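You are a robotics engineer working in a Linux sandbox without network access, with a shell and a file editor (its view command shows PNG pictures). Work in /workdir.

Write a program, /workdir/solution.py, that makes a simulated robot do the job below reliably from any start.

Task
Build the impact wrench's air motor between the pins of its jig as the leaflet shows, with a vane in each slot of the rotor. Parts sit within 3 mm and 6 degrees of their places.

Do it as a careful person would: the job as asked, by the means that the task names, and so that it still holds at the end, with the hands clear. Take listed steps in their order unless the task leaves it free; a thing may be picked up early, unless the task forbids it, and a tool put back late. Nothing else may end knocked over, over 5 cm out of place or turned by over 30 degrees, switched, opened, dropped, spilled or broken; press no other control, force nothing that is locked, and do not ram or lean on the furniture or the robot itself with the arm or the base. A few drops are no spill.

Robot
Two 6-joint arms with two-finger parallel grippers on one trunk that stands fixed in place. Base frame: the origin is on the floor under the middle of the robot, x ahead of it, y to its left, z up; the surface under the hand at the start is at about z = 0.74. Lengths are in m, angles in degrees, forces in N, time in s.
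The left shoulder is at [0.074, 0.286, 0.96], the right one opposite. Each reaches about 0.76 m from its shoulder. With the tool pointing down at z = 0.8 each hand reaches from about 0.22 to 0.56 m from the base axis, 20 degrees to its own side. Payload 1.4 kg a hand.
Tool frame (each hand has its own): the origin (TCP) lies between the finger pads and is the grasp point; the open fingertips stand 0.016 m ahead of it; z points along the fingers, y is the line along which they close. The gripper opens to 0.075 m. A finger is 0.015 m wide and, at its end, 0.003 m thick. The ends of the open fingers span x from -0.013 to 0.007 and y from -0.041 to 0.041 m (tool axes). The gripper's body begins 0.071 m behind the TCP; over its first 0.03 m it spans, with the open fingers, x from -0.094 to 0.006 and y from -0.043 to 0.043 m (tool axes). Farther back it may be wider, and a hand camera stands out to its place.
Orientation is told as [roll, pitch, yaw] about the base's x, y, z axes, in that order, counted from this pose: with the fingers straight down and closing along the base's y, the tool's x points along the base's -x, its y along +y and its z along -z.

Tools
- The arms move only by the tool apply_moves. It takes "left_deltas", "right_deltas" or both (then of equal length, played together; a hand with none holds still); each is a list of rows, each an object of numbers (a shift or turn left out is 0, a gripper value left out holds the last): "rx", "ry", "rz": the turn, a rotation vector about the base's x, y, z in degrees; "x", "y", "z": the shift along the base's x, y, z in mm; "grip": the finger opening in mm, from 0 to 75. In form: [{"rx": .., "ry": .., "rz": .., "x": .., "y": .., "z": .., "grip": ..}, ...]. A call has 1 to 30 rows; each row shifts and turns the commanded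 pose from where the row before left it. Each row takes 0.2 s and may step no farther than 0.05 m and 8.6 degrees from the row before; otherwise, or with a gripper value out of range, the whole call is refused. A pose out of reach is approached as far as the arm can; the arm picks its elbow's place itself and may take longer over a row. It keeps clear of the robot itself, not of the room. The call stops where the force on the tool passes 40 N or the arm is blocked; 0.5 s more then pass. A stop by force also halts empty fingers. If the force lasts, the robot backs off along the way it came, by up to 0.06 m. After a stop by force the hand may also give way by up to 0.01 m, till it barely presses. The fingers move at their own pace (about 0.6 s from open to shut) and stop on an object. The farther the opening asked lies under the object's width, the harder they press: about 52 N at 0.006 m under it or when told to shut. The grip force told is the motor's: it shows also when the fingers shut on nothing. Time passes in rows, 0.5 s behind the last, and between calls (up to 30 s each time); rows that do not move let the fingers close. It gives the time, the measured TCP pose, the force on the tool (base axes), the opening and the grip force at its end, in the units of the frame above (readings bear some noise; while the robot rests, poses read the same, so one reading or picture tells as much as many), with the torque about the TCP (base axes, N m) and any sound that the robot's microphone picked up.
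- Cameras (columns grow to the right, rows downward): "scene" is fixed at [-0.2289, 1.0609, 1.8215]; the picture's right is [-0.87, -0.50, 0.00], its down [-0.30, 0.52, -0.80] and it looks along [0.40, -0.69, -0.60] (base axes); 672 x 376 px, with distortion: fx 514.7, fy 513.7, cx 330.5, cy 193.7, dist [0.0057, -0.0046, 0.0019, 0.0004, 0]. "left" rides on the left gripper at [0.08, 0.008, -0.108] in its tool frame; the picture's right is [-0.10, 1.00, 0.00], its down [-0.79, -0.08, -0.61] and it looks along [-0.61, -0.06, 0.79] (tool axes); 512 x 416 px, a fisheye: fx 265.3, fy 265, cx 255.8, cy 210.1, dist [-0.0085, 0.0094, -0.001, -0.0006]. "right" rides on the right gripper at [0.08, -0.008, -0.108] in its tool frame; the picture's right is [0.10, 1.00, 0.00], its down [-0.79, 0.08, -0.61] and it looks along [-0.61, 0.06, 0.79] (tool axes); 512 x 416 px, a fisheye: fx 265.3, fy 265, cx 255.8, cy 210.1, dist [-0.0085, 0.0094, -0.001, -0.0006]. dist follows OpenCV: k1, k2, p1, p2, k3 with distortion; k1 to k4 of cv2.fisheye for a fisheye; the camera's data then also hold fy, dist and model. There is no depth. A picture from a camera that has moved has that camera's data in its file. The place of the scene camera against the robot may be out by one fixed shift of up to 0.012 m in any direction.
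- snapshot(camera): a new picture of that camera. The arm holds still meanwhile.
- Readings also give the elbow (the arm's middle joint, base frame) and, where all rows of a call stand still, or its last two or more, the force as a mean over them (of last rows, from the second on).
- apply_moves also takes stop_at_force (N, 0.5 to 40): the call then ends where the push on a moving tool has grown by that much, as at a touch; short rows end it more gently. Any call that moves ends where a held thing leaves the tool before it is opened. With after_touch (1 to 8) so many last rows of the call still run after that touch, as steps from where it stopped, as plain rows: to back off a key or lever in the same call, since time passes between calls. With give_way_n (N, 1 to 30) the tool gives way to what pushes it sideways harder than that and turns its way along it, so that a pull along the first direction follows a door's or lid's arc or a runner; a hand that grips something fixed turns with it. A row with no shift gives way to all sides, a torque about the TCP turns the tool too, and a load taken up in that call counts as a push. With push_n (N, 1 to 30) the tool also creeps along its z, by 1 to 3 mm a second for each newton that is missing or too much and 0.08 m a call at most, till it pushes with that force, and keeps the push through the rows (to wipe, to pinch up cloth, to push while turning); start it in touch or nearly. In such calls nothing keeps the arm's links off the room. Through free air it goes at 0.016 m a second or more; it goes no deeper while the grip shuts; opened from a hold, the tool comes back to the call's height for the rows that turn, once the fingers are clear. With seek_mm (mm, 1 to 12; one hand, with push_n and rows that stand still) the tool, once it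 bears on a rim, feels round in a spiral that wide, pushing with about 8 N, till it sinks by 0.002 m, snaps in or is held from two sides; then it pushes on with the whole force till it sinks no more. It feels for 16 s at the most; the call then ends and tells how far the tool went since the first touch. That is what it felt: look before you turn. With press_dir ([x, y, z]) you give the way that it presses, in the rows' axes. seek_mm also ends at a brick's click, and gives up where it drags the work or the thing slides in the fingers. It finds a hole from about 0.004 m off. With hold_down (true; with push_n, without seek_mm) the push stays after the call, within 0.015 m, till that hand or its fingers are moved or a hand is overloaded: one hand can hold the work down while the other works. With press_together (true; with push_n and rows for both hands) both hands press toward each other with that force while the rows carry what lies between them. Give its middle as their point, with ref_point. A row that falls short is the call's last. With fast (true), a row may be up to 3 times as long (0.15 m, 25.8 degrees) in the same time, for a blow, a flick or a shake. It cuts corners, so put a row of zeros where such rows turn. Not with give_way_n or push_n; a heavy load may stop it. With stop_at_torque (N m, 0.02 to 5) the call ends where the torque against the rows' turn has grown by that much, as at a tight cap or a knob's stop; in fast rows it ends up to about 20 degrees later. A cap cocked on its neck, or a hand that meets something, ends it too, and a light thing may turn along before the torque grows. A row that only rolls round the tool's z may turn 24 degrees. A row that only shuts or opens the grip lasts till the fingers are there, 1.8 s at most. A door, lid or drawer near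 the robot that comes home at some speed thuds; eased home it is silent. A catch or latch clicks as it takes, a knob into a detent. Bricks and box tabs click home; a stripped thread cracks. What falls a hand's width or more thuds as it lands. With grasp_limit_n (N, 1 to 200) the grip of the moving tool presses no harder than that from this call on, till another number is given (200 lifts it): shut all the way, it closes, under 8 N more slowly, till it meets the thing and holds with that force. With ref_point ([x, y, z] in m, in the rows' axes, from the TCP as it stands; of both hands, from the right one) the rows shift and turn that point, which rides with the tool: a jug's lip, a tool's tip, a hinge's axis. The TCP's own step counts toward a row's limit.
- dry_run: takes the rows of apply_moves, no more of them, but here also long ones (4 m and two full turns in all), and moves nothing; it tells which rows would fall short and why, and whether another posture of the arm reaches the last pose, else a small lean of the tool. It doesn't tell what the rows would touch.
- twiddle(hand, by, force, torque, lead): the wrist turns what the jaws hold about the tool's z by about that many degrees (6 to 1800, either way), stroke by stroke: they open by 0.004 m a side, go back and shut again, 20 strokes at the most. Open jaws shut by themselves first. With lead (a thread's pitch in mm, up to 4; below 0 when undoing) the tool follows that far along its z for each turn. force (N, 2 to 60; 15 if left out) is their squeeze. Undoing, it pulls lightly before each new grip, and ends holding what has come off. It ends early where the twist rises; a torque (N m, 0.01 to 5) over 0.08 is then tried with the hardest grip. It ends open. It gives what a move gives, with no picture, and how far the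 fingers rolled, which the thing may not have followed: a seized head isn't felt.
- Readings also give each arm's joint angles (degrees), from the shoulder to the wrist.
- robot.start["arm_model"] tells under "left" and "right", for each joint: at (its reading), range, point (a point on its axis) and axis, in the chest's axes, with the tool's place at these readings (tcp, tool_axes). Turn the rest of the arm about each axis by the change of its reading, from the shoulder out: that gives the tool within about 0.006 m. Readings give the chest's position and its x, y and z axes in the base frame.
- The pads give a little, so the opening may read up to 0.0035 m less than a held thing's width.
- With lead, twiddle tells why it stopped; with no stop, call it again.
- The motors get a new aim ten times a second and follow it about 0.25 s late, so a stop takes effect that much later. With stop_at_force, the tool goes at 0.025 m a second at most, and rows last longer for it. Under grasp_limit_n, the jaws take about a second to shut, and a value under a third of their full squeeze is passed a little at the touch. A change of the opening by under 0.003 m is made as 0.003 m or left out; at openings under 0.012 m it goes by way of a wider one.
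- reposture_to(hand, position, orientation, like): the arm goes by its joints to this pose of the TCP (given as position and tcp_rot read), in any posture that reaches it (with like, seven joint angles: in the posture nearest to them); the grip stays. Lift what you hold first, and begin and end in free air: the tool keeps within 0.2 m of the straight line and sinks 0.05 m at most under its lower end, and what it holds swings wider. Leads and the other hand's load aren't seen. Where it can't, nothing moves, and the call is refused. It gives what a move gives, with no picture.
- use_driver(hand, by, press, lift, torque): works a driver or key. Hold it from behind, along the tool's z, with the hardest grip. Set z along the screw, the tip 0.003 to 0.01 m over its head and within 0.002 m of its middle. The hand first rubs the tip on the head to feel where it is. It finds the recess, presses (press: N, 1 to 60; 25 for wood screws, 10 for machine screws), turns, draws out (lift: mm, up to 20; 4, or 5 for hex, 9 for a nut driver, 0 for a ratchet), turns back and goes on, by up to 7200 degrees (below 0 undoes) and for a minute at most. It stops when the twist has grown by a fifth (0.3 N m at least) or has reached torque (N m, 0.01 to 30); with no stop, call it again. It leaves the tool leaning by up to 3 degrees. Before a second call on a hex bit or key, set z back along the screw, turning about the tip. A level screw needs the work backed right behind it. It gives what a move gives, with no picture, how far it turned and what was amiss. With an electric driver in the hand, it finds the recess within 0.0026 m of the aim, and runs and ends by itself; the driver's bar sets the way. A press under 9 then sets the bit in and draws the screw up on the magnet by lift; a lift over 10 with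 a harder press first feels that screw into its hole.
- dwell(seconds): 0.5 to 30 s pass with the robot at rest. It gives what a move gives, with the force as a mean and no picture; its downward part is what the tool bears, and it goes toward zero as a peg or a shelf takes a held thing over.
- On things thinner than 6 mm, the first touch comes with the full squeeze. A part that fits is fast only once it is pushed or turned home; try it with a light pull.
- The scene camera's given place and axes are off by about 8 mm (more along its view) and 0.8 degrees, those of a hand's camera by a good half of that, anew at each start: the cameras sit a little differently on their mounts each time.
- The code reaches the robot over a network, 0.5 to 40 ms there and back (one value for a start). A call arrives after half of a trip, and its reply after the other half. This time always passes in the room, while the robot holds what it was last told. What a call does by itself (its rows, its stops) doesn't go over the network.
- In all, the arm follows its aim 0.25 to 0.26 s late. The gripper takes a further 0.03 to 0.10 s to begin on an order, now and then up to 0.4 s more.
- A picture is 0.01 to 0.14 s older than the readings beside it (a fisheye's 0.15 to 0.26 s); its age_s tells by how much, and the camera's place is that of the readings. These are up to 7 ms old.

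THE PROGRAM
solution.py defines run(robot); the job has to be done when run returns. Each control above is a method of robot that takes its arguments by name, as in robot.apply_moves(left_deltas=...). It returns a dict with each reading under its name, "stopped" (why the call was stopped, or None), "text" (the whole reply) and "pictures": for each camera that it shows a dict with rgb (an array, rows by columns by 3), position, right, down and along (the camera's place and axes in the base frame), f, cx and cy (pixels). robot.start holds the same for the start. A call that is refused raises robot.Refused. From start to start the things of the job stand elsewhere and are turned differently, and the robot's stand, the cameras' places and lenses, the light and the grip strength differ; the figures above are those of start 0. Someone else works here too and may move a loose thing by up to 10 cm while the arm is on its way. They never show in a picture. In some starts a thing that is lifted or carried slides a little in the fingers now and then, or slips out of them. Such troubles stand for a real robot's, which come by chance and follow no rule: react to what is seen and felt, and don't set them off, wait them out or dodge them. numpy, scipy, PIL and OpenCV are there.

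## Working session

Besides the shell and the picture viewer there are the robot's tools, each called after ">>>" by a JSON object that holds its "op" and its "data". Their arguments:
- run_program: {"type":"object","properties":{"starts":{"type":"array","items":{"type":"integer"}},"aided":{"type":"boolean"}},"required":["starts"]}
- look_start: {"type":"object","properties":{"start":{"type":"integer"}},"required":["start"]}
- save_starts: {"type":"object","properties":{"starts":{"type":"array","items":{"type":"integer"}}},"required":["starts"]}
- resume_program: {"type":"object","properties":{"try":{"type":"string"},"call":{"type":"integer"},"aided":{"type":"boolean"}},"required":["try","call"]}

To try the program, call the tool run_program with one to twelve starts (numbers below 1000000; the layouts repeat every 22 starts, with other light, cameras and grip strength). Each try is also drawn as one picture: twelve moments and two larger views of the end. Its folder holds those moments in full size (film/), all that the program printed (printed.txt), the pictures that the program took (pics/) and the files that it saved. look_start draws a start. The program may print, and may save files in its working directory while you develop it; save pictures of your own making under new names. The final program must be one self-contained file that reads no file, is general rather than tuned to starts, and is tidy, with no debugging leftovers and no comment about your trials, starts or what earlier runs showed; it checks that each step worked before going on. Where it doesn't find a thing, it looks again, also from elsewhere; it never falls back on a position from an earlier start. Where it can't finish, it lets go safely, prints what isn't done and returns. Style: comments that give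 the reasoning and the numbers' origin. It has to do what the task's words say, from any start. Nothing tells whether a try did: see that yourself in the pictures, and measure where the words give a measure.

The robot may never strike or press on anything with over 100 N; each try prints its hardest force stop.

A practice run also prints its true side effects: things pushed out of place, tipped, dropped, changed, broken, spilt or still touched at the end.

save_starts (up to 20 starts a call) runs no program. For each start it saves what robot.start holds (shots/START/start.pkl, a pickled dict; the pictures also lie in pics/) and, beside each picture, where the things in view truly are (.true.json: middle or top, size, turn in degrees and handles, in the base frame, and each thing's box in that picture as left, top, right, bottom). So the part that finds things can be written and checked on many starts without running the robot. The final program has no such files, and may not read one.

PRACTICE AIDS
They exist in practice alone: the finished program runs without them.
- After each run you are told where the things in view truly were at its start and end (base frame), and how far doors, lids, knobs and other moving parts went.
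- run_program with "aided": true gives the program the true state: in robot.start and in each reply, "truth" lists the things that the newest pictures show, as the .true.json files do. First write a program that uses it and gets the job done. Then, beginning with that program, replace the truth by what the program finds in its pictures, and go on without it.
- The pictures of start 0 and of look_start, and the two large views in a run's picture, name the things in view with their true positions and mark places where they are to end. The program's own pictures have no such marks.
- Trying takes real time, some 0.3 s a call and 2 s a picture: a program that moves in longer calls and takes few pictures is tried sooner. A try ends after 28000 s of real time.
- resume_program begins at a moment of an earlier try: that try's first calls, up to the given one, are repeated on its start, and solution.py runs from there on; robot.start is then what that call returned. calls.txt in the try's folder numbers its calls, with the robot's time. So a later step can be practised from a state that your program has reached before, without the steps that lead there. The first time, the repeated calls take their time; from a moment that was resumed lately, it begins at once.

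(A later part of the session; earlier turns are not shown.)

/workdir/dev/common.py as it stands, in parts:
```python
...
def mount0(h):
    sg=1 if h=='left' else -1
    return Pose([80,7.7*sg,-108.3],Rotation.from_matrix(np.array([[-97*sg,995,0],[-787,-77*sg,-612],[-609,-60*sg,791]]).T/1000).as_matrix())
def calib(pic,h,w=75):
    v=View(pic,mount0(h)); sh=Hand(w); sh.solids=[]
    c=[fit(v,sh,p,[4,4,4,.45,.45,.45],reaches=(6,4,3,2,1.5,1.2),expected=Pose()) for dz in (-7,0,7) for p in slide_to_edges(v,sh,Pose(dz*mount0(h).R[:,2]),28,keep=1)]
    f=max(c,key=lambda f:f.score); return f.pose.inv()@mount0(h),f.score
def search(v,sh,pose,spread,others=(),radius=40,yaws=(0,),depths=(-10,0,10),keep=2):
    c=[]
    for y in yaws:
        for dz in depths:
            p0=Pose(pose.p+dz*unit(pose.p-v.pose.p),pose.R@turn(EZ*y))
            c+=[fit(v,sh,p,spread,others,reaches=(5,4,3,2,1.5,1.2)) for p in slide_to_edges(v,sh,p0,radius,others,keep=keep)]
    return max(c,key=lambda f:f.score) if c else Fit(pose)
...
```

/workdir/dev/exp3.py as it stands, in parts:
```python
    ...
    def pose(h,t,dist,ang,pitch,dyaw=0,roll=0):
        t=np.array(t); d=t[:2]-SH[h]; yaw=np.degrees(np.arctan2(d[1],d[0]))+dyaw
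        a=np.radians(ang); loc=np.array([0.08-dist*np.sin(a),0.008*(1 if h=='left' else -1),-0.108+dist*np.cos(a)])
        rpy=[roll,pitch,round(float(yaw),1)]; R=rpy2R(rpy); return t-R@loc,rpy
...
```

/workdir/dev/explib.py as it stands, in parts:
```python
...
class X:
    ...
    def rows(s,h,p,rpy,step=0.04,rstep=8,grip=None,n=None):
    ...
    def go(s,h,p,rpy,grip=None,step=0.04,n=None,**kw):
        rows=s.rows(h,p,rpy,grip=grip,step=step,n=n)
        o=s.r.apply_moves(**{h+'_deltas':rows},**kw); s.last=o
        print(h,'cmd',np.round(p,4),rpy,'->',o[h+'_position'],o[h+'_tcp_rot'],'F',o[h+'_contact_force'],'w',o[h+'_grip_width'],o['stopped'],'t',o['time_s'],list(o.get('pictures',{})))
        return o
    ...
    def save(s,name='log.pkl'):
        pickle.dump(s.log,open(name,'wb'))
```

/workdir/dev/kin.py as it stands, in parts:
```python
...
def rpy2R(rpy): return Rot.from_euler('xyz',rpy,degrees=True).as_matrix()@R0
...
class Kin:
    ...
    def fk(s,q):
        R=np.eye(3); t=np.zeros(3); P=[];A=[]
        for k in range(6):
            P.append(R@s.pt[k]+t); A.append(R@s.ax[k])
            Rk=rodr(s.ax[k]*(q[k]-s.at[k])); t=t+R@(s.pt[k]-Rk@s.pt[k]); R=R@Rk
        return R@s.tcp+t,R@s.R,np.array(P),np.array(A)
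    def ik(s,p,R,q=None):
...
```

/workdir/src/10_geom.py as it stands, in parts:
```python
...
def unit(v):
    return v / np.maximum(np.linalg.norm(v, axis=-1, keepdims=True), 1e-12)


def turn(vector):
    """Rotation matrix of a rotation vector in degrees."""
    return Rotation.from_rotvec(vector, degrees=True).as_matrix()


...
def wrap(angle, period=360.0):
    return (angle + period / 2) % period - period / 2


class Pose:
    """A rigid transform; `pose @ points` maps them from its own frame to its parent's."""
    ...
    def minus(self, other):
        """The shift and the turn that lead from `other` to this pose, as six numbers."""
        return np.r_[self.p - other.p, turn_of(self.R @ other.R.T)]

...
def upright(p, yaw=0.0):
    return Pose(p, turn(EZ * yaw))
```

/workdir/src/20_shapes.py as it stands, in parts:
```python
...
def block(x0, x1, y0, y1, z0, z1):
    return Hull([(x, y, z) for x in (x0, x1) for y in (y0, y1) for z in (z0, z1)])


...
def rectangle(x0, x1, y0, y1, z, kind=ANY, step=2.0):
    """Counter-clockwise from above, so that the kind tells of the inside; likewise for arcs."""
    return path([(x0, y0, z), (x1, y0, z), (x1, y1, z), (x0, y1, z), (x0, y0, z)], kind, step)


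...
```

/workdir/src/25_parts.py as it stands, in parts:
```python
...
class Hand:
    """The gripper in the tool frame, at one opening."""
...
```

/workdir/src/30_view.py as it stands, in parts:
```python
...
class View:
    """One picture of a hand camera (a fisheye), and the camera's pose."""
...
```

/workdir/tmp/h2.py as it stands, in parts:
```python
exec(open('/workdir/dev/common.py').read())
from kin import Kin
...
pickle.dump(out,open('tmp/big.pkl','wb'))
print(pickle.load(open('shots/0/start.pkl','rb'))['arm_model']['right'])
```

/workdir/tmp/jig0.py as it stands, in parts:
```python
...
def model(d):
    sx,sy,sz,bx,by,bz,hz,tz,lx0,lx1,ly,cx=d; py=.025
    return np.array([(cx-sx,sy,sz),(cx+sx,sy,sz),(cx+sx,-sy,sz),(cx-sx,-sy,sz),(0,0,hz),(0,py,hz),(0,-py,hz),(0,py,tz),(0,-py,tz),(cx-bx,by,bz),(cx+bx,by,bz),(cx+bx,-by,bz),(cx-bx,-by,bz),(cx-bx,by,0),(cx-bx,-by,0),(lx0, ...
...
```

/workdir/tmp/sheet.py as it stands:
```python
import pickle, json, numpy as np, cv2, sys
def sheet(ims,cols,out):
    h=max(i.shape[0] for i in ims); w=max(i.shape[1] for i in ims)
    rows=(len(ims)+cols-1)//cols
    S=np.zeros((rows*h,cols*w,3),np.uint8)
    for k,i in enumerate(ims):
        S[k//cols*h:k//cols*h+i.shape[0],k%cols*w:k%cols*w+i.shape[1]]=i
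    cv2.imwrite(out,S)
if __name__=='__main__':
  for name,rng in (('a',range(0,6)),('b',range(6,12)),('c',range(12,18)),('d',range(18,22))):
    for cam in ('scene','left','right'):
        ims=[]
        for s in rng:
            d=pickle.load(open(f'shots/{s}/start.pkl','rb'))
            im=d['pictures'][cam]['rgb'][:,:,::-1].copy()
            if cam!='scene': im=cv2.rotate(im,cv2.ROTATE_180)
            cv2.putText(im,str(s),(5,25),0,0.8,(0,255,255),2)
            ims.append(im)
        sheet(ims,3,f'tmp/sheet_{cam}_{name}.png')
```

View /workdir/tmp/o.png

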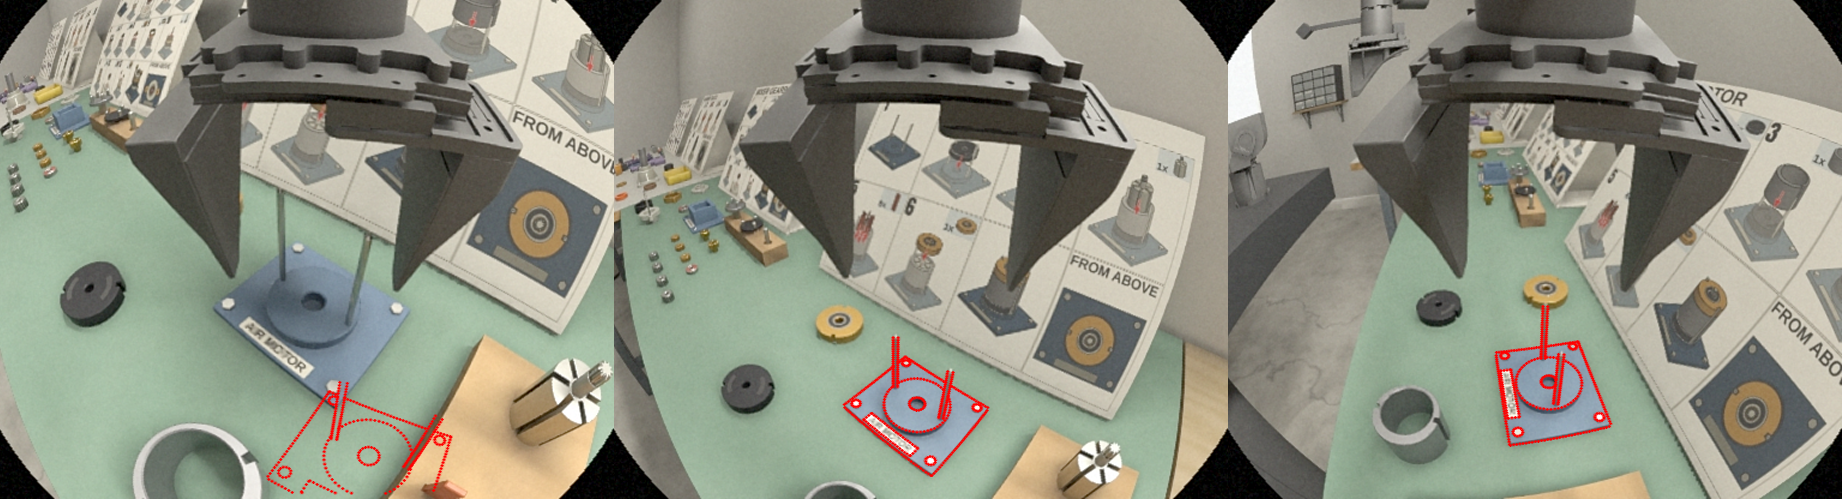

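```bash
cd /workdir && cat > dev/exp5.py <<'E'
SH={'left':np.array([0.06,0.3]),'right':np.array([0.06,-0.3])}
def run(robot):
    x=X(robot); rng=np.random.default_rng(1)
    K={h:Kin(robot.start['arm_model'][h]) for h in SH}
    def snap(h,tag):
        o=robot.dwell(seconds=0.5); s=robot.snapshot(camera=h); x.log.append((tag,h,s,o,x.cmd[h]))
    jig=np.array([0.5,0.005,0.755])
    for h,o,sg in (('right','left',1),('left','right',-1)):
        x.go(o,[0.25,0.42*sg,1.0],[0,0,20*sg])
        x.go(h,[0.42,-0.1*sg,0.95],[0,-20,30*sg]); snap(h,'cal')
        n=0
        while n<45:
            p=np.array([rng.uniform(.33,.52),rng.uniform(-.2,.12)*sg,rng.uniform(.865,.96)])
            rpy=[0,rng.uniform(-45,5),rng.uniform(-25,90)*sg]; R=rpy2R(rpy)
            loc=R.T@(jig-p)-[.08,0,-.108]; ax=np.degrees(np.arctan2(-loc[0],loc[2])); ay=np.degrees(np.arctan2(loc[1],np.hypot(loc[0],loc[2])))
            if not(8<ax<36 and abs(ay)<35 and np.linalg.norm(loc)<.3): continue
            p0,R0_=x.cmd[h]; ok=True; q=None
            rv=Rot.from_matrix(R@R0_.T).as_rotvec()
            for t in np.linspace(0,1,6):
                q,e=K[h].ik(p0+(p-p0)*t,Rot.from_rotvec(rv*t).as_matrix()@R0_,q)
                ok&=e<1e-3 and np.degrees(q[2])>12
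            if not ok: continue
            x.go(h,p,rpy); snap(h,'big'); n+=1
            if n%3==0:
                robot.dwell(seconds=3); snap(h,'wait')
    x.save()
E
(sed 's/^        print(h,.*$/        pass/' dev/explib.py; cat dev/kin.py dev/exp5.py) > solution.py
```

```text
(no output)
```

>>> {"op": "run_program", "data": {"starts": [0]}}

```text
start 0: the program ran to its end; ended at 410 s after 368 calls; force stops 0; side effects: none; picture: runs/008_start0/film.png
truly, at the start (base frame, m): black end plate middle [0.399, 0.132, 0.746], turned -38.0 degrees; motor cylinder middle [0.384, -0.029, 0.76], turned -17.0 degrees; slotted rotor middle [0.511, -0.147, 0.783], turned -91.0 degrees; bronze end plate middle [0.528, 0.141, 0.746], turned -145.0 degrees; fibre vane middle [0.401, -0.111, 0.764], turned -91.0 degrees; fibre vane middle [0.446, -0.111, 0.764], turned -91.0 degrees; fibre vane middle [0.4, -0.146, 0.764], turned -91.0 degrees; fibre vane middle [0.445, -0.146, 0.764], turned -91.0 degrees; fibre vane middle [0.4, -0.181, 0.764], turned -91.0 degrees; fibre vane middle [0.445, -0.181, 0.764], turned -91.0 degrees; chisel grease pot middle [0.346, -0.337, 0.76], turned -90.0 degrees; spare motor brush middle [0.421, -0.377, 0.754], turned -90.0 degrees; vane rack middle [0.463, -0.147, 0.749], turned -91.0 degrees; red pot lid middle [0.348, -0.428, 0.745], turned 90.0 degrees; spare motor brush middle [0.421, -0.437, 0.754], turned -90.0 degrees; care kit tray middle [0.181, -0.432, 0.752], turned -90.0 degrees
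truly, at the end (base frame, m): black end plate middle [0.399, 0.132, 0.746], turned -38.0 degrees; motor cylinder middle [0.384, -0.029, 0.76], turned -17.0 degrees; slotted rotor middle [0.511, -0.147, 0.783], turned -91.0 degrees; bronze end plate middle [0.528, 0.141, 0.746], turned -145.0 degrees; fibre vane middle [0.401, -0.111, 0.764], turned -91.0 degrees; fibre vane middle [0.446, -0.111, 0.764], turned -91.0 degrees; fibre vane middle [0.4, -0.146, 0.764], turned -91.0 degrees; fibre vane middle [0.445, -0.146, 0.764], turned -91.0 degrees; fibre vane middle [0.4, -0.181, 0.764], turned -91.0 degrees; fibre vane middle [0.445, -0.181, 0.764], turned -91.0 degrees; vane rack middle [0.463, -0.147, 0.749], turned -91.0 degrees; care kit tray middle [0.181, -0.432, 0.752], turned -90.0 degrees; small oil bottle middle [0.346, -0.507, 0.783], turned -90.0 degrees; chisel grease pot middle [0.346, -0.337, 0.76], turned -90.0 degrees; red pot lid middle [0.348, -0.428, 0.745], turned 90.0 degrees; air motor leaflet middle [0.686, 0.053, 0.873], turned -88.0 degrees
```

```bash
cd /workdir && cat > tmp/h4.py <<'E'
exec(open('/workdir/dev/common.py').read())
from kin import Kin
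run=sys.argv[1]
L=pickle.load(open(f'runs/{run}/log.pkl','rb'))
M={}; out=[]
for h in ('left','right'):
    e=[l for l in L if l[1]==h and l[0]=='cal'][0]
    M[h]=calib(e[2]['pictures'][h],h)[0]
for tag,h,s,o,cmd in L:
    pic=s['pictures'][h]; v=View(pic)
    T=v.told@mount0(h).inv(); v.pose=T@M[h]
    hand=[(Hand(o[h+'_grip_width']*1000),T)]
    g=upright([503,20,748] if h=='right' else [500,-2,743],0)
    f=search(v,Jig(),g,[15,15,15,3,3,8],hand,radius=45,depths=(-12,0,12))
    f=fit(v,Jig(),f.pose,[15,15,15,3,3,8],hand)
    out.append((tag,h,np.array(o[h+'_joint angles']),T.p,T.R,f.pose.p,f.pose.R,f.score,np.array(o[h+'_contact_force'])))
pickle.dump(out,open(f'tmp/big_{run}.pkl','wb'))
E
time python tmp/h4.py 008_start0
cat > tmp/h5.py <<'E'
exec(open('/workdir/dev/common.py').read())
from kin import Kin
import matplotlib; matplotlib.use('Agg'); import matplotlib.pyplot as plt
D=pickle.load(open(f'tmp/big_{sys.argv[1]}.pkl','rb'))
st=pickle.load(open('shots/0/start.pkl','rb'))
fig,ax=plt.subplots(4,6,figsize=(20,11))
for a,H in enumerate(('right','left')):
    K=Kin(st['arm_model'][H]); prev=None; rows=[]
    for tag,h,q,tp,tR,jp,jR,sc,F in D:
        if h!=H: continue
        q=q[[0,1,3,4,5,6]]
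        if tag!='wait': dq=q-prev if prev is not None else q*0; prev=q
        if sc<.6: continue
        p,R,P,Ax=K.fk(np.radians(q)); P=P*1000;p=p*1000
        J=np.vstack([np.radians(np.cross(Ax,jp-P)).T,Ax.T])
        d=np.linalg.solve(J,upright([499,4,740],0).minus(Pose(jp,jR)))
        rows.append(np.r_[q,dq,d,tag=='wait'])
    r=np.array(rows); print(H,len(r),r[:,12:18].mean(0),r[:,12:18].std(0))
    for k in range(6):
        ax[2*a,k].scatter(r[:,6+k],r[:,12+k],c=r[:,18],s=14,cmap='bwr'); ax[2*a,k].set_title(f'{H} dJ{k} vs move')
        ax[2*a+1,k].scatter(r[:,k],r[:,12+k],c=np.sign(r[:,6+k]),s=14,cmap='bwr'); ax[2*a+1,k].set_title(f'{H} dJ{k} vs q')
plt.tight_layout(); plt.savefig('tmp/o.png',dpi=80)
E
python tmp/h5.py 008_start0
```

```text
real	1m18.899s
user	1m12.752s
sys	0m6.246s
Traceback (most recent call last):
  File "/workdir/tmp/h5.py", line 3, in <module>
    import matplotlib; matplotlib.use('Agg'); import matplotlib.pyplot as plt
    ^^^^^^^^^^^^^^^^^
ModuleNotFoundError: No module named 'matplotlib'
```

```bash
cd /workdir && cat > dev/plot.py <<'E'
import cv2, numpy as np
def scatter(x,y,c=None,title='',size=(300,220)):
    W,H=size; im=np.full((H,W,3),255,np.uint8); x=np.asarray(x,float);y=np.asarray(y,float)
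    lo=np.array([x.min(),y.min()]);hi=np.array([x.max(),y.max()])+1e-6
    for i in range(len(x)):
        u=10+(x[i]-lo[0])/(hi[0]-lo[0])*(W-20); v=H-22-(y[i]-lo[1])/(hi[1]-lo[1])*(H-44)
        cv2.circle(im,(int(u),int(v)),2,(0,0,220) if c is not None and c[i]>0 else (200,60,0),-1)
    cv2.putText(im,f'{title} y[{lo[1]:.2f},{hi[1]:.2f}]',(3,13),0,.42,(0,0,0),1); cv2.putText(im,f'x[{lo[0]:.1f},{hi[0]:.1f}]',(3,H-5),0,.42,(0,0,0),1)
    cv2.rectangle(im,(0,0),(W-1,H-1),(150,150,150)); return im
E
python - <<'E'
s=open('/workdir/tmp/h5.py').read()
s=s.replace("import matplotlib; matplotlib.use('Agg'); import matplotlib.pyplot as plt","from plot import scatter").replace("fig,ax=plt.subplots(4,6,figsize=(20,11))","ims=[]")
s=s[:s.index("    for k in range(6):")]+'''    ims+=[scatter(r[:,6+k],r[:,12+k],r[:,18],f'{H} d{k} vs move') for k in range(6)]
    ims+=[scatter(r[:,k],r[:,12+k],r[:,6+k],f'{H} d{k} vs q') for k in range(6)]
sheet(ims,6,'tmp/o.png')
'''
open('/workdir/tmp/h5.py','w').write(s)
E
python tmp/h5.py 008_start0
```

```text
right 61 [-0.52  0.93 -0.37  2.52  1.19 -0.38] [0.18 3.85 7.98 4.02 0.17 0.21]
left 61 [ 0.83 -0.21  0.61  0.02  2.1   0.23] [0.17 0.29 0.5  0.54 0.29 0.13]
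```

View /workdir/tmp/o.png

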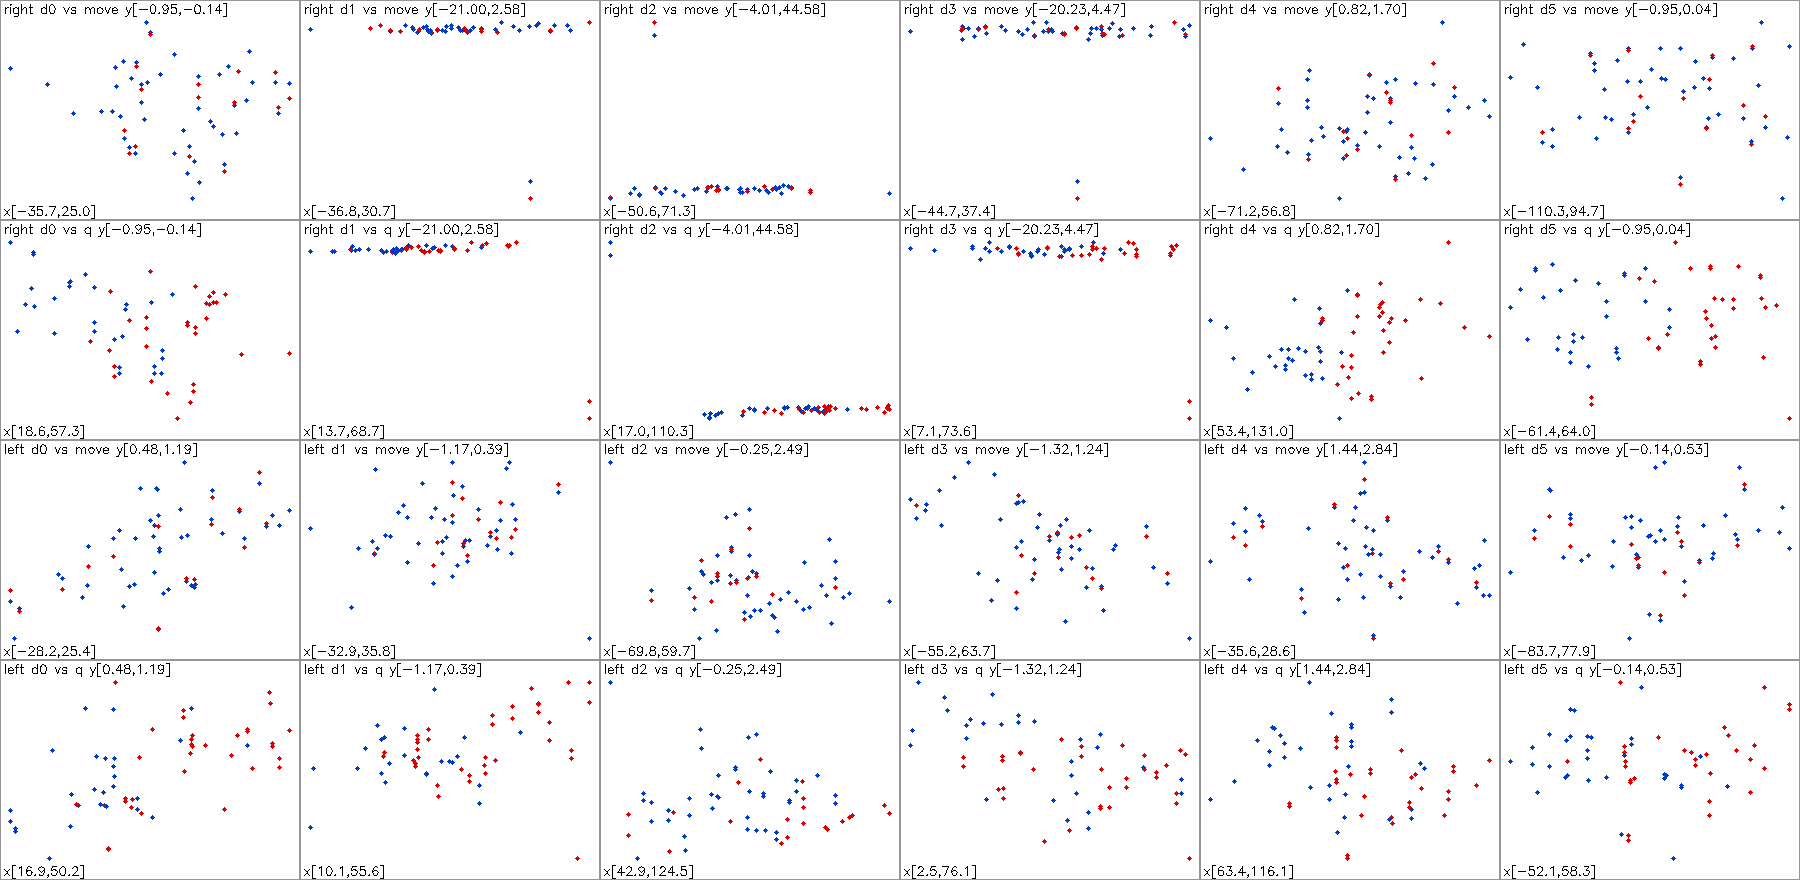

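```bash
cd /workdir && cat > tmp/h6.py <<'E'
exec(open('/workdir/dev/common.py').read())
from kin import Kin
D=pickle.load(open(f'tmp/big_{sys.argv[1]}.pkl','rb'))
st=pickle.load(open('shots/0/start.pkl','rb'))
for mode in ('const','sag','sag+tool','sag+tool+lin'):
    A=[];b=[];info=[]
    for tag,h,q,tp,tR,jp,jR,sc,F in D:
        if sc<.6 or tag=='wait': continue
        q=q[[0,1,3,4,5,6]]
        K=Kin(st['arm_model'][h]); p,R,P,Ax=K.fk(np.radians(q)); P=P*1000;p=p*1000
        J=np.vstack([np.radians(np.cross(Ax,jp-P)).T,Ax.T])
        com=p-R[:,2]*90-R[:,0]*10
        tau=np.array([np.cross(com-P[k],[0,0,-1])@Ax[k] for k in range(6)])/np.array([1,300,300,100,100,100])
        Jt=np.block([[tR,np.radians(np.cross(tR.T,jp-tp)).T],[np.zeros((3,3)),tR]])
        blk=np.hstack([J,J*tau*('sag' in mode),Jt*('tool' in mode)*[3,3,3,.5,.5,.5],J*(q-[35*(1 if h=='right' else 1),40,70,45,90,0])/60*('lin' in mode)])
        row=np.zeros((6,51)); o=0 if h=='left' else 24
        row[:,o:o+24]=blk; row[0,48]=row[1,49]=row[5,50]=-1
        w=np.array([1,1,1,5,5,5])
        A.append(row*w[:,None]); b.append(upright([500,5,740]).minus(Pose(jp,jR))*w); info.append((h,q))
    A=np.vstack(A);b=np.concatenate(b)
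    x=np.linalg.solve(A.T@A+np.diag([.5]*48+[.001]*3),A.T@b)
    r=(b-A@x).reshape(-1,6)/w; hs=np.array([i[0]=='left' for i in info])
    print(mode,'res L',r[hs].std(0),'R',r[~hs].std(0),'jig',x[48:])
    if mode!='const':print('  L',x[:24],'\n  R',x[24:48])
    if mode=='sag+tool':
        for i in np.argsort(-np.abs(r*w).max(1))[:6]: print('    ',info[i],r[i])
E
python tmp/h6.py 008_start0
```

```text
const res L [1.09 1.52 0.96 0.26 0.25 0.16] R [2.07 2.36 1.74 0.3  0.25 0.13] jig [-3.91 -2.2  -0.61]
sag res L [0.85 1.37 0.8  0.24 0.21 0.16] R [2.02 2.23 1.72 0.26 0.24 0.13] jig [-2.77 -3.45 -0.69]
  L [ 1.04 -0.77  1.04 -0.13  1.9  -0.18  0.    0.41 -0.54  0.75 -0.03  0.04  0.    0.    0.    0.    0.    0.    0.    0.    0.    0.    0.    0.  ] 
  R [-0.52  0.38  0.64  2.67  1.41  0.32  0.    0.45 -1.67  1.16 -0.06 -0.03  0.    0.    0.    0.    0.    0.    0.    0.    0.    0.    0.    0.  ]
sag+tool res L [0.73 0.95 0.78 0.21 0.21 0.16] R [1.9  1.98 1.64 0.27 0.26 0.13] jig [-4.37 -5.52 -0.98]
  L [ 1.35 -0.32  1.13 -0.45  1.99 -0.15  0.    0.28 -0.71  0.67  0.05  0.09  0.35  0.03 -0.67  0.2   0.36  0.05  0.    0.    0.    0.    0.    0.  ] 
  R [-0.66 -0.44  1.71  3.29  1.34  0.38  0.    0.74 -3.17  1.86  0.42 -0.06  1.1   0.22  1.02  0.29 -0.28  0.11  0.    0.    0.    0.    0.    0.  ]
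     ('right', array([ 46.2,  68.7,  17.3,  73.6, 101.2,  26.3])) [-7.71 -8.77 -6.65 -0.85  0.63  0.05]
     ('right', array([ 30.3,  31.9,  88.6,  28.9,  76.4, -21.9])) [ 8.21  4.24  7.03  0.68 -1.25 -0.14]
     ('right', array([ 27. ,  52.9,  50.4,  69.7,  84.6, -38.9])) [-0.79  3.64  0.51  0.2   0.06  0.07]
     ('left', array([45.7, 30.8, 85.5, 37.9, 86.2, -8.2])) [ 1.75  1.44 -1.04  0.08 -0.68 -0.05]
     ('right', array([ 41.8,  18.1, 106. ,  25. ,  73.1, -26.1])) [ 0.37 -3.13 -0.87 -0.32 -0.14 -0.18]
     ('right', array([18.6, 41.6, 68.6, 57.2, 92.5, 12.7])) [-0.63  3.05  1.53  0.48  0.17  0.05]
sag+tool+lin res L [0.74 0.93 0.77 0.21 0.21 0.14] R [1.76 1.55 1.59 0.26 0.24 0.16] jig [-4.14 -4.71 -0.9 ]
  L [ 1.26  0.13  0.86 -0.4   2.   -0.15  0.   -0.12 -0.2   0.48 -0.23  0.05  0.21  0.02 -0.6   0.21  0.2   0.07 -0.03  0.11 -0.2  -0.24 -0.34 -0.13] 
  R [-0.6   3.17  0.04  2.53  1.38  0.36  0.   -1.57 -1.62  3.22  1.73 -0.07  1.46  0.27  0.66  0.17  0.41  0.12 -0.59  2.02  0.76  1.9   0.77 -0.17]
```

```bash
cd /workdir
python - <<'E'
import pickle,numpy as np
for s in (0,1,2,3,7,30):
    d=pickle.load(open(f'/workdir/shots/{s}/start.pkl','rb'))
    if s==0: print(list(d), {k:v for k,v in d['pictures']['left'].items() if k!='rgb'})
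    print(d.get('chest position'),d.get('chest axes'),d['arm_model']['left']['point'][0],d['arm_model']['left']['at'])
E
cat > src/40_chain.py <<'E'

# ---------------------------------------------------------------- an arm's joints

def angle_about(axis, a, b):
    """The angle from a to b about an axis that is square to both."""
    return np.degrees(np.arctan2((np.cross(a, b) * axis).sum(-1), (a * b).sum(-1)))


class Chain:
    """The arm as the robot tells it: a waist, three parallel joints (shoulder, elbow, wrist),
    a sideways joint, and the tool's roll, whose axes meet."""
    # Close to a straight elbow (14 degrees) the tool lies centimetres from where it is read.
    LEAST_ELBOW = 30.0

    def __init__(self, model, chest):
        used = [0, 1, 3, 4, 5, 6]  # the model lists a seventh joint that these arms lack
        self.at = np.array(model["at"])[used]
        self.low, self.high = np.array(model["range"])[used].T
        self.low[2] = self.LEAST_ELBOW
        self.points = chest @ (1000 * np.array(model["point"])[used])
        self.axes = unit(np.array(model["axis"])[used]) @ chest.R.T
        self.tool = chest @ Pose(1000 * np.array(model["tcp"]), Rotation.from_matrix(np.transpose(model["tool_axes"])).as_matrix())
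        waist, shoulder, elbow, wrist, sideways, _ = self.points
        self.hand = (self.tool.p - sideways) @ self.tool.R[:, 2]
        self.shoulder = np.linalg.norm((shoulder - waist)[:2]), shoulder[2]
        self.links = (np.linalg.norm(elbow - shoulder), np.linalg.norm(wrist - elbow),
                      np.linalg.norm(self.tool.p - self.hand * self.tool.R[:, 2] - wrist))
        self.zero = self.at - self._angles(self.tool.p, self.tool.R)

    def forward(self, joints):
        """The tool's pose, and a point on each joint's axis with its direction."""
        pose, points, axes = Pose(), [], []
        for point, axis, R in zip(self.points, self.axes, turn(self.axes * (joints - self.at)[:, None])):
            points.append(pose @ point)
            axes.append(pose.R @ axis)
            pose = pose @ Pose(point - R @ point, R)
        return pose @ self.tool, np.array(points), np.array(axes)

    def _angles(self, p, R):
        upper, fore, drop = self.links
        centre = p - self.hand * R[..., 2] - self.points[0] * [1, 1, 0]
        outward = unit(centre * [1, 1, 0])
        across = np.cross(EZ, outward)
        sideways = unit(np.cross(across, R[..., 2]))
        down = np.cross(sideways, across)
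        span = centre - drop * down - outward * self.shoulder[0] - EZ * self.shoulder[1]
        length = np.linalg.norm(span, axis=-1)
        bend = np.arccos(np.clip((length ** 2 - upper ** 2 - fore ** 2) / (2 * upper * fore), -1, 1))
        shoulder = angle_about(across, EZ, span) - np.degrees(np.arctan2(fore * np.sin(bend), upper + fore * np.cos(bend)))
        wrist = angle_about(across, -EZ, down) - shoulder - np.degrees(bend)
        return np.stack([angle_about(EZ, EX, outward), shoulder, np.degrees(bend), wrist,
                         angle_about(sideways, down, R[..., 2]), angle_about(R[..., 2], sideways, R[..., 0])], -1)

    def inverse(self, p, R):
        """The joint angles for one tool pose or for many; a pose too far away gets a straight elbow."""
        middle = (self.low + self.high) / 2
        return middle + wrap(self.zero + self._angles(p, R) - middle)

    def room(self, joints):
        """How many degrees are left to the nearest end of a joint's range."""
        return np.minimum(joints - self.low, self.high - joints).min(-1)
E
python - <<'E'
exec(open('/workdir/dev/common.py').read())
L=pickle.load(open('runs/008_start0/log.pkl','rb'))
st=pickle.load(open('shots/0/start.pkl','rb'))
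for H in ('left','right'):
    c=Chain(st['arm_model'][H],Pose(1000*np.array(st['chest position']),np.array(st['chest axes']).T)); print(c.links,c.hand,c.shoulder,c.zero)
    e=[];f=[]
    for tag,h,s,o,cmd in L:
        if h!=H: continue
        T=Pose(1000*np.array(o[h+'_position']),rpy2R(o[h+'_tcp_rot'])); q=c.inverse(T.p,T.R)
        e.append(q-np.array(o[h+'_joint angles'])[[0,1,3,4,5,6]]); f.append(c.forward(q)[0].minus(T))
    print(np.mean(e,0),np.std(e,0),np.abs(e).max(0),np.abs(f).max(0))
E
```

```text
['stopped', 'text', 'time_s', 'left_position', 'left_tcp_rot', 'left_contact_force', 'left_wrist_torque', 'left_grip_width', 'left_gripper_force', 'left_joint angles', 'left_elbow', 'right_position', 'right_tcp_rot', 'right_contact_force', 'right_wrist_torque', 'right_grip_width', 'right_gripper_force', 'right_joint angles', 'right_elbow', 'chest position', 'chest axes', 'pictures', 'arm_model'] {'position': array([0.1899, 0.0562, 1.1235]), 'right': array([0.1008, 0.995 , 0.0016]), 'down': array([ 0.7842, -0.0804,  0.6153]), 'along': array([ 0.6122, -0.0608, -0.7883]), 'f': 265.3, 'cx': 255.8, 'cy': 210.1, 'fy': 265.0, 'dist': array([-0.0085,  0.0094, -0.001 , -0.0006]), 'model': 'fisheye', 'age_s': 0.21}
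[-0.0, -0.0001, 0.9598] [[1.0, 0.0, 0.0], [0.0, 1.0, 0.0], [0.0, 0.0, 1.0]] [0.06, 0.3, -0.0409] [44.91, 19.7, 0.0, 73.21, 86.89, 90.17, 44.74]
[-0.0001, 0.0002, 0.96] [[1.0, 0.0, 0.0], [0.0, 1.0, 0.0], [0.0, 0.0, 1.0]] [0.06, 0.3, -0.0409] [32.37, 18.3, 0.0, 80.35, 81.18, 89.78, 32.24]
[-0.0001, 0.0001, 0.9599] [[1.0, 0.0004, 0.0], [-0.0004, 1.0, 0.0], [0.0, 0.0, 1.0]] [0.06, 0.3, -0.0409] [30.43, 14.87, 0.0, 84.81, 80.25, 89.68, 30.35]
[0.0, -0.0001, 0.96] [[1.0, 0.0004, 0.0], [-0.0004, 1.0, 0.0], [0.0, 0.0, 1.0]] [0.06, 0.3, -0.0409] [42.38, 13.68, 0.0, 86.31, 79.79, 89.71, 42.3]
[0.0001, 0.0001, 0.9599] [[1.0, 0.0, 0.0], [0.0, 1.0, 0.0], [0.0, 0.0, 1.0]] [0.06, 0.3, -0.0409] [42.76, 14.5, 0.0, 85.3, 80.52, 90.18, 42.62]
[-0.0001, -0.0001, 0.9599] [[1.0, 0.0, 0.0], [0.0, 1.0, 0.0], [0.0, 0.0, 1.0]] [0.06, 0.3, -0.0409] [41.49, 11.7, 0.0, 88.73, 79.42, 89.75, 41.34]
(np.float64(264.08328231828676), np.float64(252.12488968763083), np.float64(86.07632565256)) 166.37215149438904 (np.float64(19.94041122946065), np.float64(959.8)) [ 95.24   6.56   7.97 165.45  90.36  94.91]
[27.67 -1.34  8.04 -6.25 -1.65 91.18] [18.43  2.46  3.21  1.7  23.91 58.15] [ 62.21   7.21  16.32   9.14  54.95 203.69] [386.92 358.19  13.09  43.39  46.9  154.27]
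(np.float64(264.00405299919174), np.float64(252.24341418558384), np.float64(86.06628919625878)) 166.24462093130697 (np.float64(19.969977466186585), np.float64(959.8)) [ -1.14   9.43   5.86 164.7   90.    -1.15]
[-1.15  1.79  5.91 -6.95 -0.05 -1.13] [3.01 3.46 6.11 3.27 0.95 3.06] [ 5.85 11.59 33.35 21.37  1.9   6.34] [29.69 38.75 57.9   0.78  0.76  0.32]
```

```bash
cd /workdir && python - <<'E'
s=open('src/40_chain.py').read()
s=s.replace('''        waist, shoulder, elbow, wrist, sideways, _ = self.points
        self.hand = (self.tool.p - sideways) @ self.tool.R[:, 2]
''','''        waist, shoulder, elbow, wrist, sideways, roll = self.points
        centre = roll + (sideways - roll) @ self.axes[5] * self.axes[5]
        self.centre = self.tool.inv() @ centre
''').replace('''        self.links = (np.linalg.norm(elbow - shoulder), np.linalg.norm(wrist - elbow),
                      np.linalg.norm(self.tool.p - self.hand * self.tool.R[:, 2] - wrist))
''','''        self.links = np.linalg.norm([elbow - shoulder, wrist - elbow, centre - wrist], axis=1)
''').replace("centre = p - self.hand * R[..., 2] - self.points[0] * [1, 1, 0]","centre = p + R @ self.centre - self.points[0] * [1, 1, 0]")
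open('src/40_chain.py','w').write(s)
E
python - <<'E'
exec(open('/workdir/dev/common.py').read())
L=pickle.load(open('runs/008_start0/log.pkl','rb'))
st=pickle.load(open('shots/0/start.pkl','rb'))
for H in ('left','right'):
    c=Chain(st['arm_model'][H],Pose(1000*np.array(st['chest position']),np.array(st['chest axes']).T)); print(c.links,c.centre,c.zero)
    e=[];f=[]
    for tag,h,s,o,cmd in L:
        if h!=H: continue
        T=Pose(1000*np.array(o[h+'_position']),rpy2R(o[h+'_tcp_rot'])); q=c.inverse(T.p,T.R)
        e.append(q-np.array(o[h+'_joint angles'])[[0,1,3,4,5,6]]); f.append(c.forward(q)[0].minus(T))
    print(np.mean(e,0),np.std(e,0),np.abs(e).max(0),np.abs(f).max(0))
E
```

```text
[264.08 252.12  73.93] [ -43.99    0.   -166.37] [ 89.81  -0.03  13.78 166.24  90.34  89.48]
[22.4  -0.03  0.01  0.02 -1.6  85.91] [17.79  0.05  0.08  0.07 23.05 55.54] [ 56.05   0.16   0.19   0.14  53.6  193.74] [331.42 366.87  30.2   43.4   42.69 154.27]
[264.   252.24  73.98] [ -43.94    0.06 -166.24] [ -0.     0.    13.75 166.25  90.    -0.01]
[ 0.02  0.05 -0.13  0.08  0.02  0.01] [0.03 0.21 0.42 0.23 0.04 0.05] [0.1  1.6  3.25 1.76 0.13 0.11] [0.05 0.11 0.11 0.01 0.   0.  ]
```

```bash
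cd /workdir && python - <<'E'
s=open('src/40_chain.py').read()
s=s.replace('''        self.at = np.array(model["at"])[used]
        self.low, self.high = np.array(model["range"])[used].T
''','''        mirrored = np.sign(model["axis"][0][2])  # the left arm counts three of its joints the other way
        signs = np.array([mirrored, 1, 1, 1, mirrored, mirrored])[:, None]
        self.at = np.array(model["at"])[used] * signs[:, 0]
        self.low, self.high = np.sort(np.array(model["range"])[used] * signs).T
''').replace('self.axes = unit(np.array(model["axis"])[used]) @ chest.R.T','self.axes = unit(np.array(model["axis"])[used] * signs) @ chest.R.T')
open('src/40_chain.py','w').write(s)
E
python - <<'E'
exec(open('/workdir/dev/common.py').read())
L=pickle.load(open('runs/008_start0/log.pkl','rb'))
st=pickle.load(open('shots/0/start.pkl','rb'))
C={}
for H in ('left','right'):
    c=C[H]=Chain(st['arm_model'][H],Pose(1000*np.array(st['chest position']),np.array(st['chest axes']).T)); print(c.low,c.high,c.zero)
    f=[]
    for tag,h,s,o,cmd in L:
        if h!=H: continue
        T=Pose(1000*np.array(o[h+'_position']),rpy2R(o[h+'_tcp_rot'])); q=c.inverse(T.p,T.R)
        f.append(c.forward(q)[0].minus(T))
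    print(np.abs(f).max(0))
# feasible pitch range by yaw for the right arm at a few places
c=C['right']
for p in ([500,0,760],[500,0,840],[500,0,890],[560,0,760],[560,0,840],[560,0,890],[620,0,760],[620,0,840],[620,0,890],[400,-146,775],[400,-146,860],[540,-146,775],[540,-146,860]):
    s=str(p)
    for yaw in (-30,0,15,30,45,60,90,110):
        ps=np.arange(-80,60,1); R=np.array([rpy2R([0,a,yaw]) for a in ps]); ok=c.room(c.inverse(np.array(p,float),R))>3
        s+=f' {yaw}:'+(f'[{ps[ok].min()},{ps[ok].max()}]' if ok.any() else '-')
    print(s)
E
```

```text
[-173.  -88.   30.  -88. -178. -118.] [148. 118. 175.  88.  -2. 118.] [ -0.01  -0.03  13.78 166.24 -90.    -0.  ]
[0.03 0.03 0.05 0.   0.   0.  ]
[-148.  -88.   30.  -88.    2. -118.] [173. 118. 175.  88. 178. 118.] [ -0.     0.    13.75 166.25  90.    -0.01]
[0.05 0.11 0.11 0.01 0.   0.  ]
[500, 0, 760] -30:[-80,-14] 0:[-80,-12] 15:[-80,-12] 30:[-80,-12] 45:[-80,-12] 60:[-80,-12] 90:[-80,-13] 110:[-75,-16]
[500, 0, 840] -30:[-80,-21] 0:[-80,-16] 15:[-80,-16] 30:[-80,-15] 45:[-80,-15] 60:[-80,-16] 90:[-80,-19] 110:[-76,-33]
[500, 0, 890] -30:[-80,-30] 0:[-80,-20] 15:[-80,-19] 30:[-80,-19] 45:[-80,-19] 60:[-80,-20] 90:[-80,-25] 110:-
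[560, 0, 760] -30:[-80,-41] 0:[-80,-26] 15:[-80,-25] 30:[-80,-24] 45:[-80,-24] 60:[-80,-26] 90:[-80,-39] 110:-
[560, 0, 840] -30:[-80,-47] 0:[-80,-30] 15:[-80,-28] 30:[-80,-27] 45:[-80,-27] 60:[-80,-29] 90:[-80,-44] 110:-
[560, 0, 890] -30:[-80,-53] 0:[-80,-33] 15:[-80,-31] 30:[-80,-30] 45:[-80,-31] 60:[-80,-33] 90:[-80,-50] 110:-
[620, 0, 760] -30:[-80,-68] 0:[-80,-41] 15:[-80,-38] 30:[-80,-37] 45:[-80,-38] 60:[-80,-42] 90:[-80,-78] 110:-
[620, 0, 840] -30:[-80,-68] 0:[-80,-43] 15:[-80,-40] 30:[-80,-39] 45:[-80,-40] 60:[-80,-44] 90:[-80,-75] 110:-
[620, 0, 890] -30:[-80,-71] 0:[-80,-46] 15:[-80,-43] 30:[-80,-42] 45:[-80,-43] 60:[-80,-47] 90:[-80,-77] 110:-
[400, -146, 775] -30:[-80,38] 0:[-71,26] 15:[-67,24] 30:[-66,24] 45:[-69,26] 60:[-76,29] 90:[-80,46] 110:[-58,59]
[400, -146, 860] -30:[-80,28] 0:[-80,18] 15:[-78,17] 30:[-77,16] 45:[-79,18] 60:[-80,21] 90:[-80,37] 110:[-58,59]
[540, -146, 775] -30:[-80,-4] 0:[-80,-6] 15:[-79,-6] 30:[-80,-6] 45:[-80,-5] 60:[-80,-4] 90:[-80,4] 110:[-43,36]
[540, -146, 860] -30:[-80,-10] 0:[-80,-10] 15:[-80,-10] 30:[-80,-10] 45:[-80,-10] 60:[-80,-10] 90:[-80,-8] 110:[-22,24]
```

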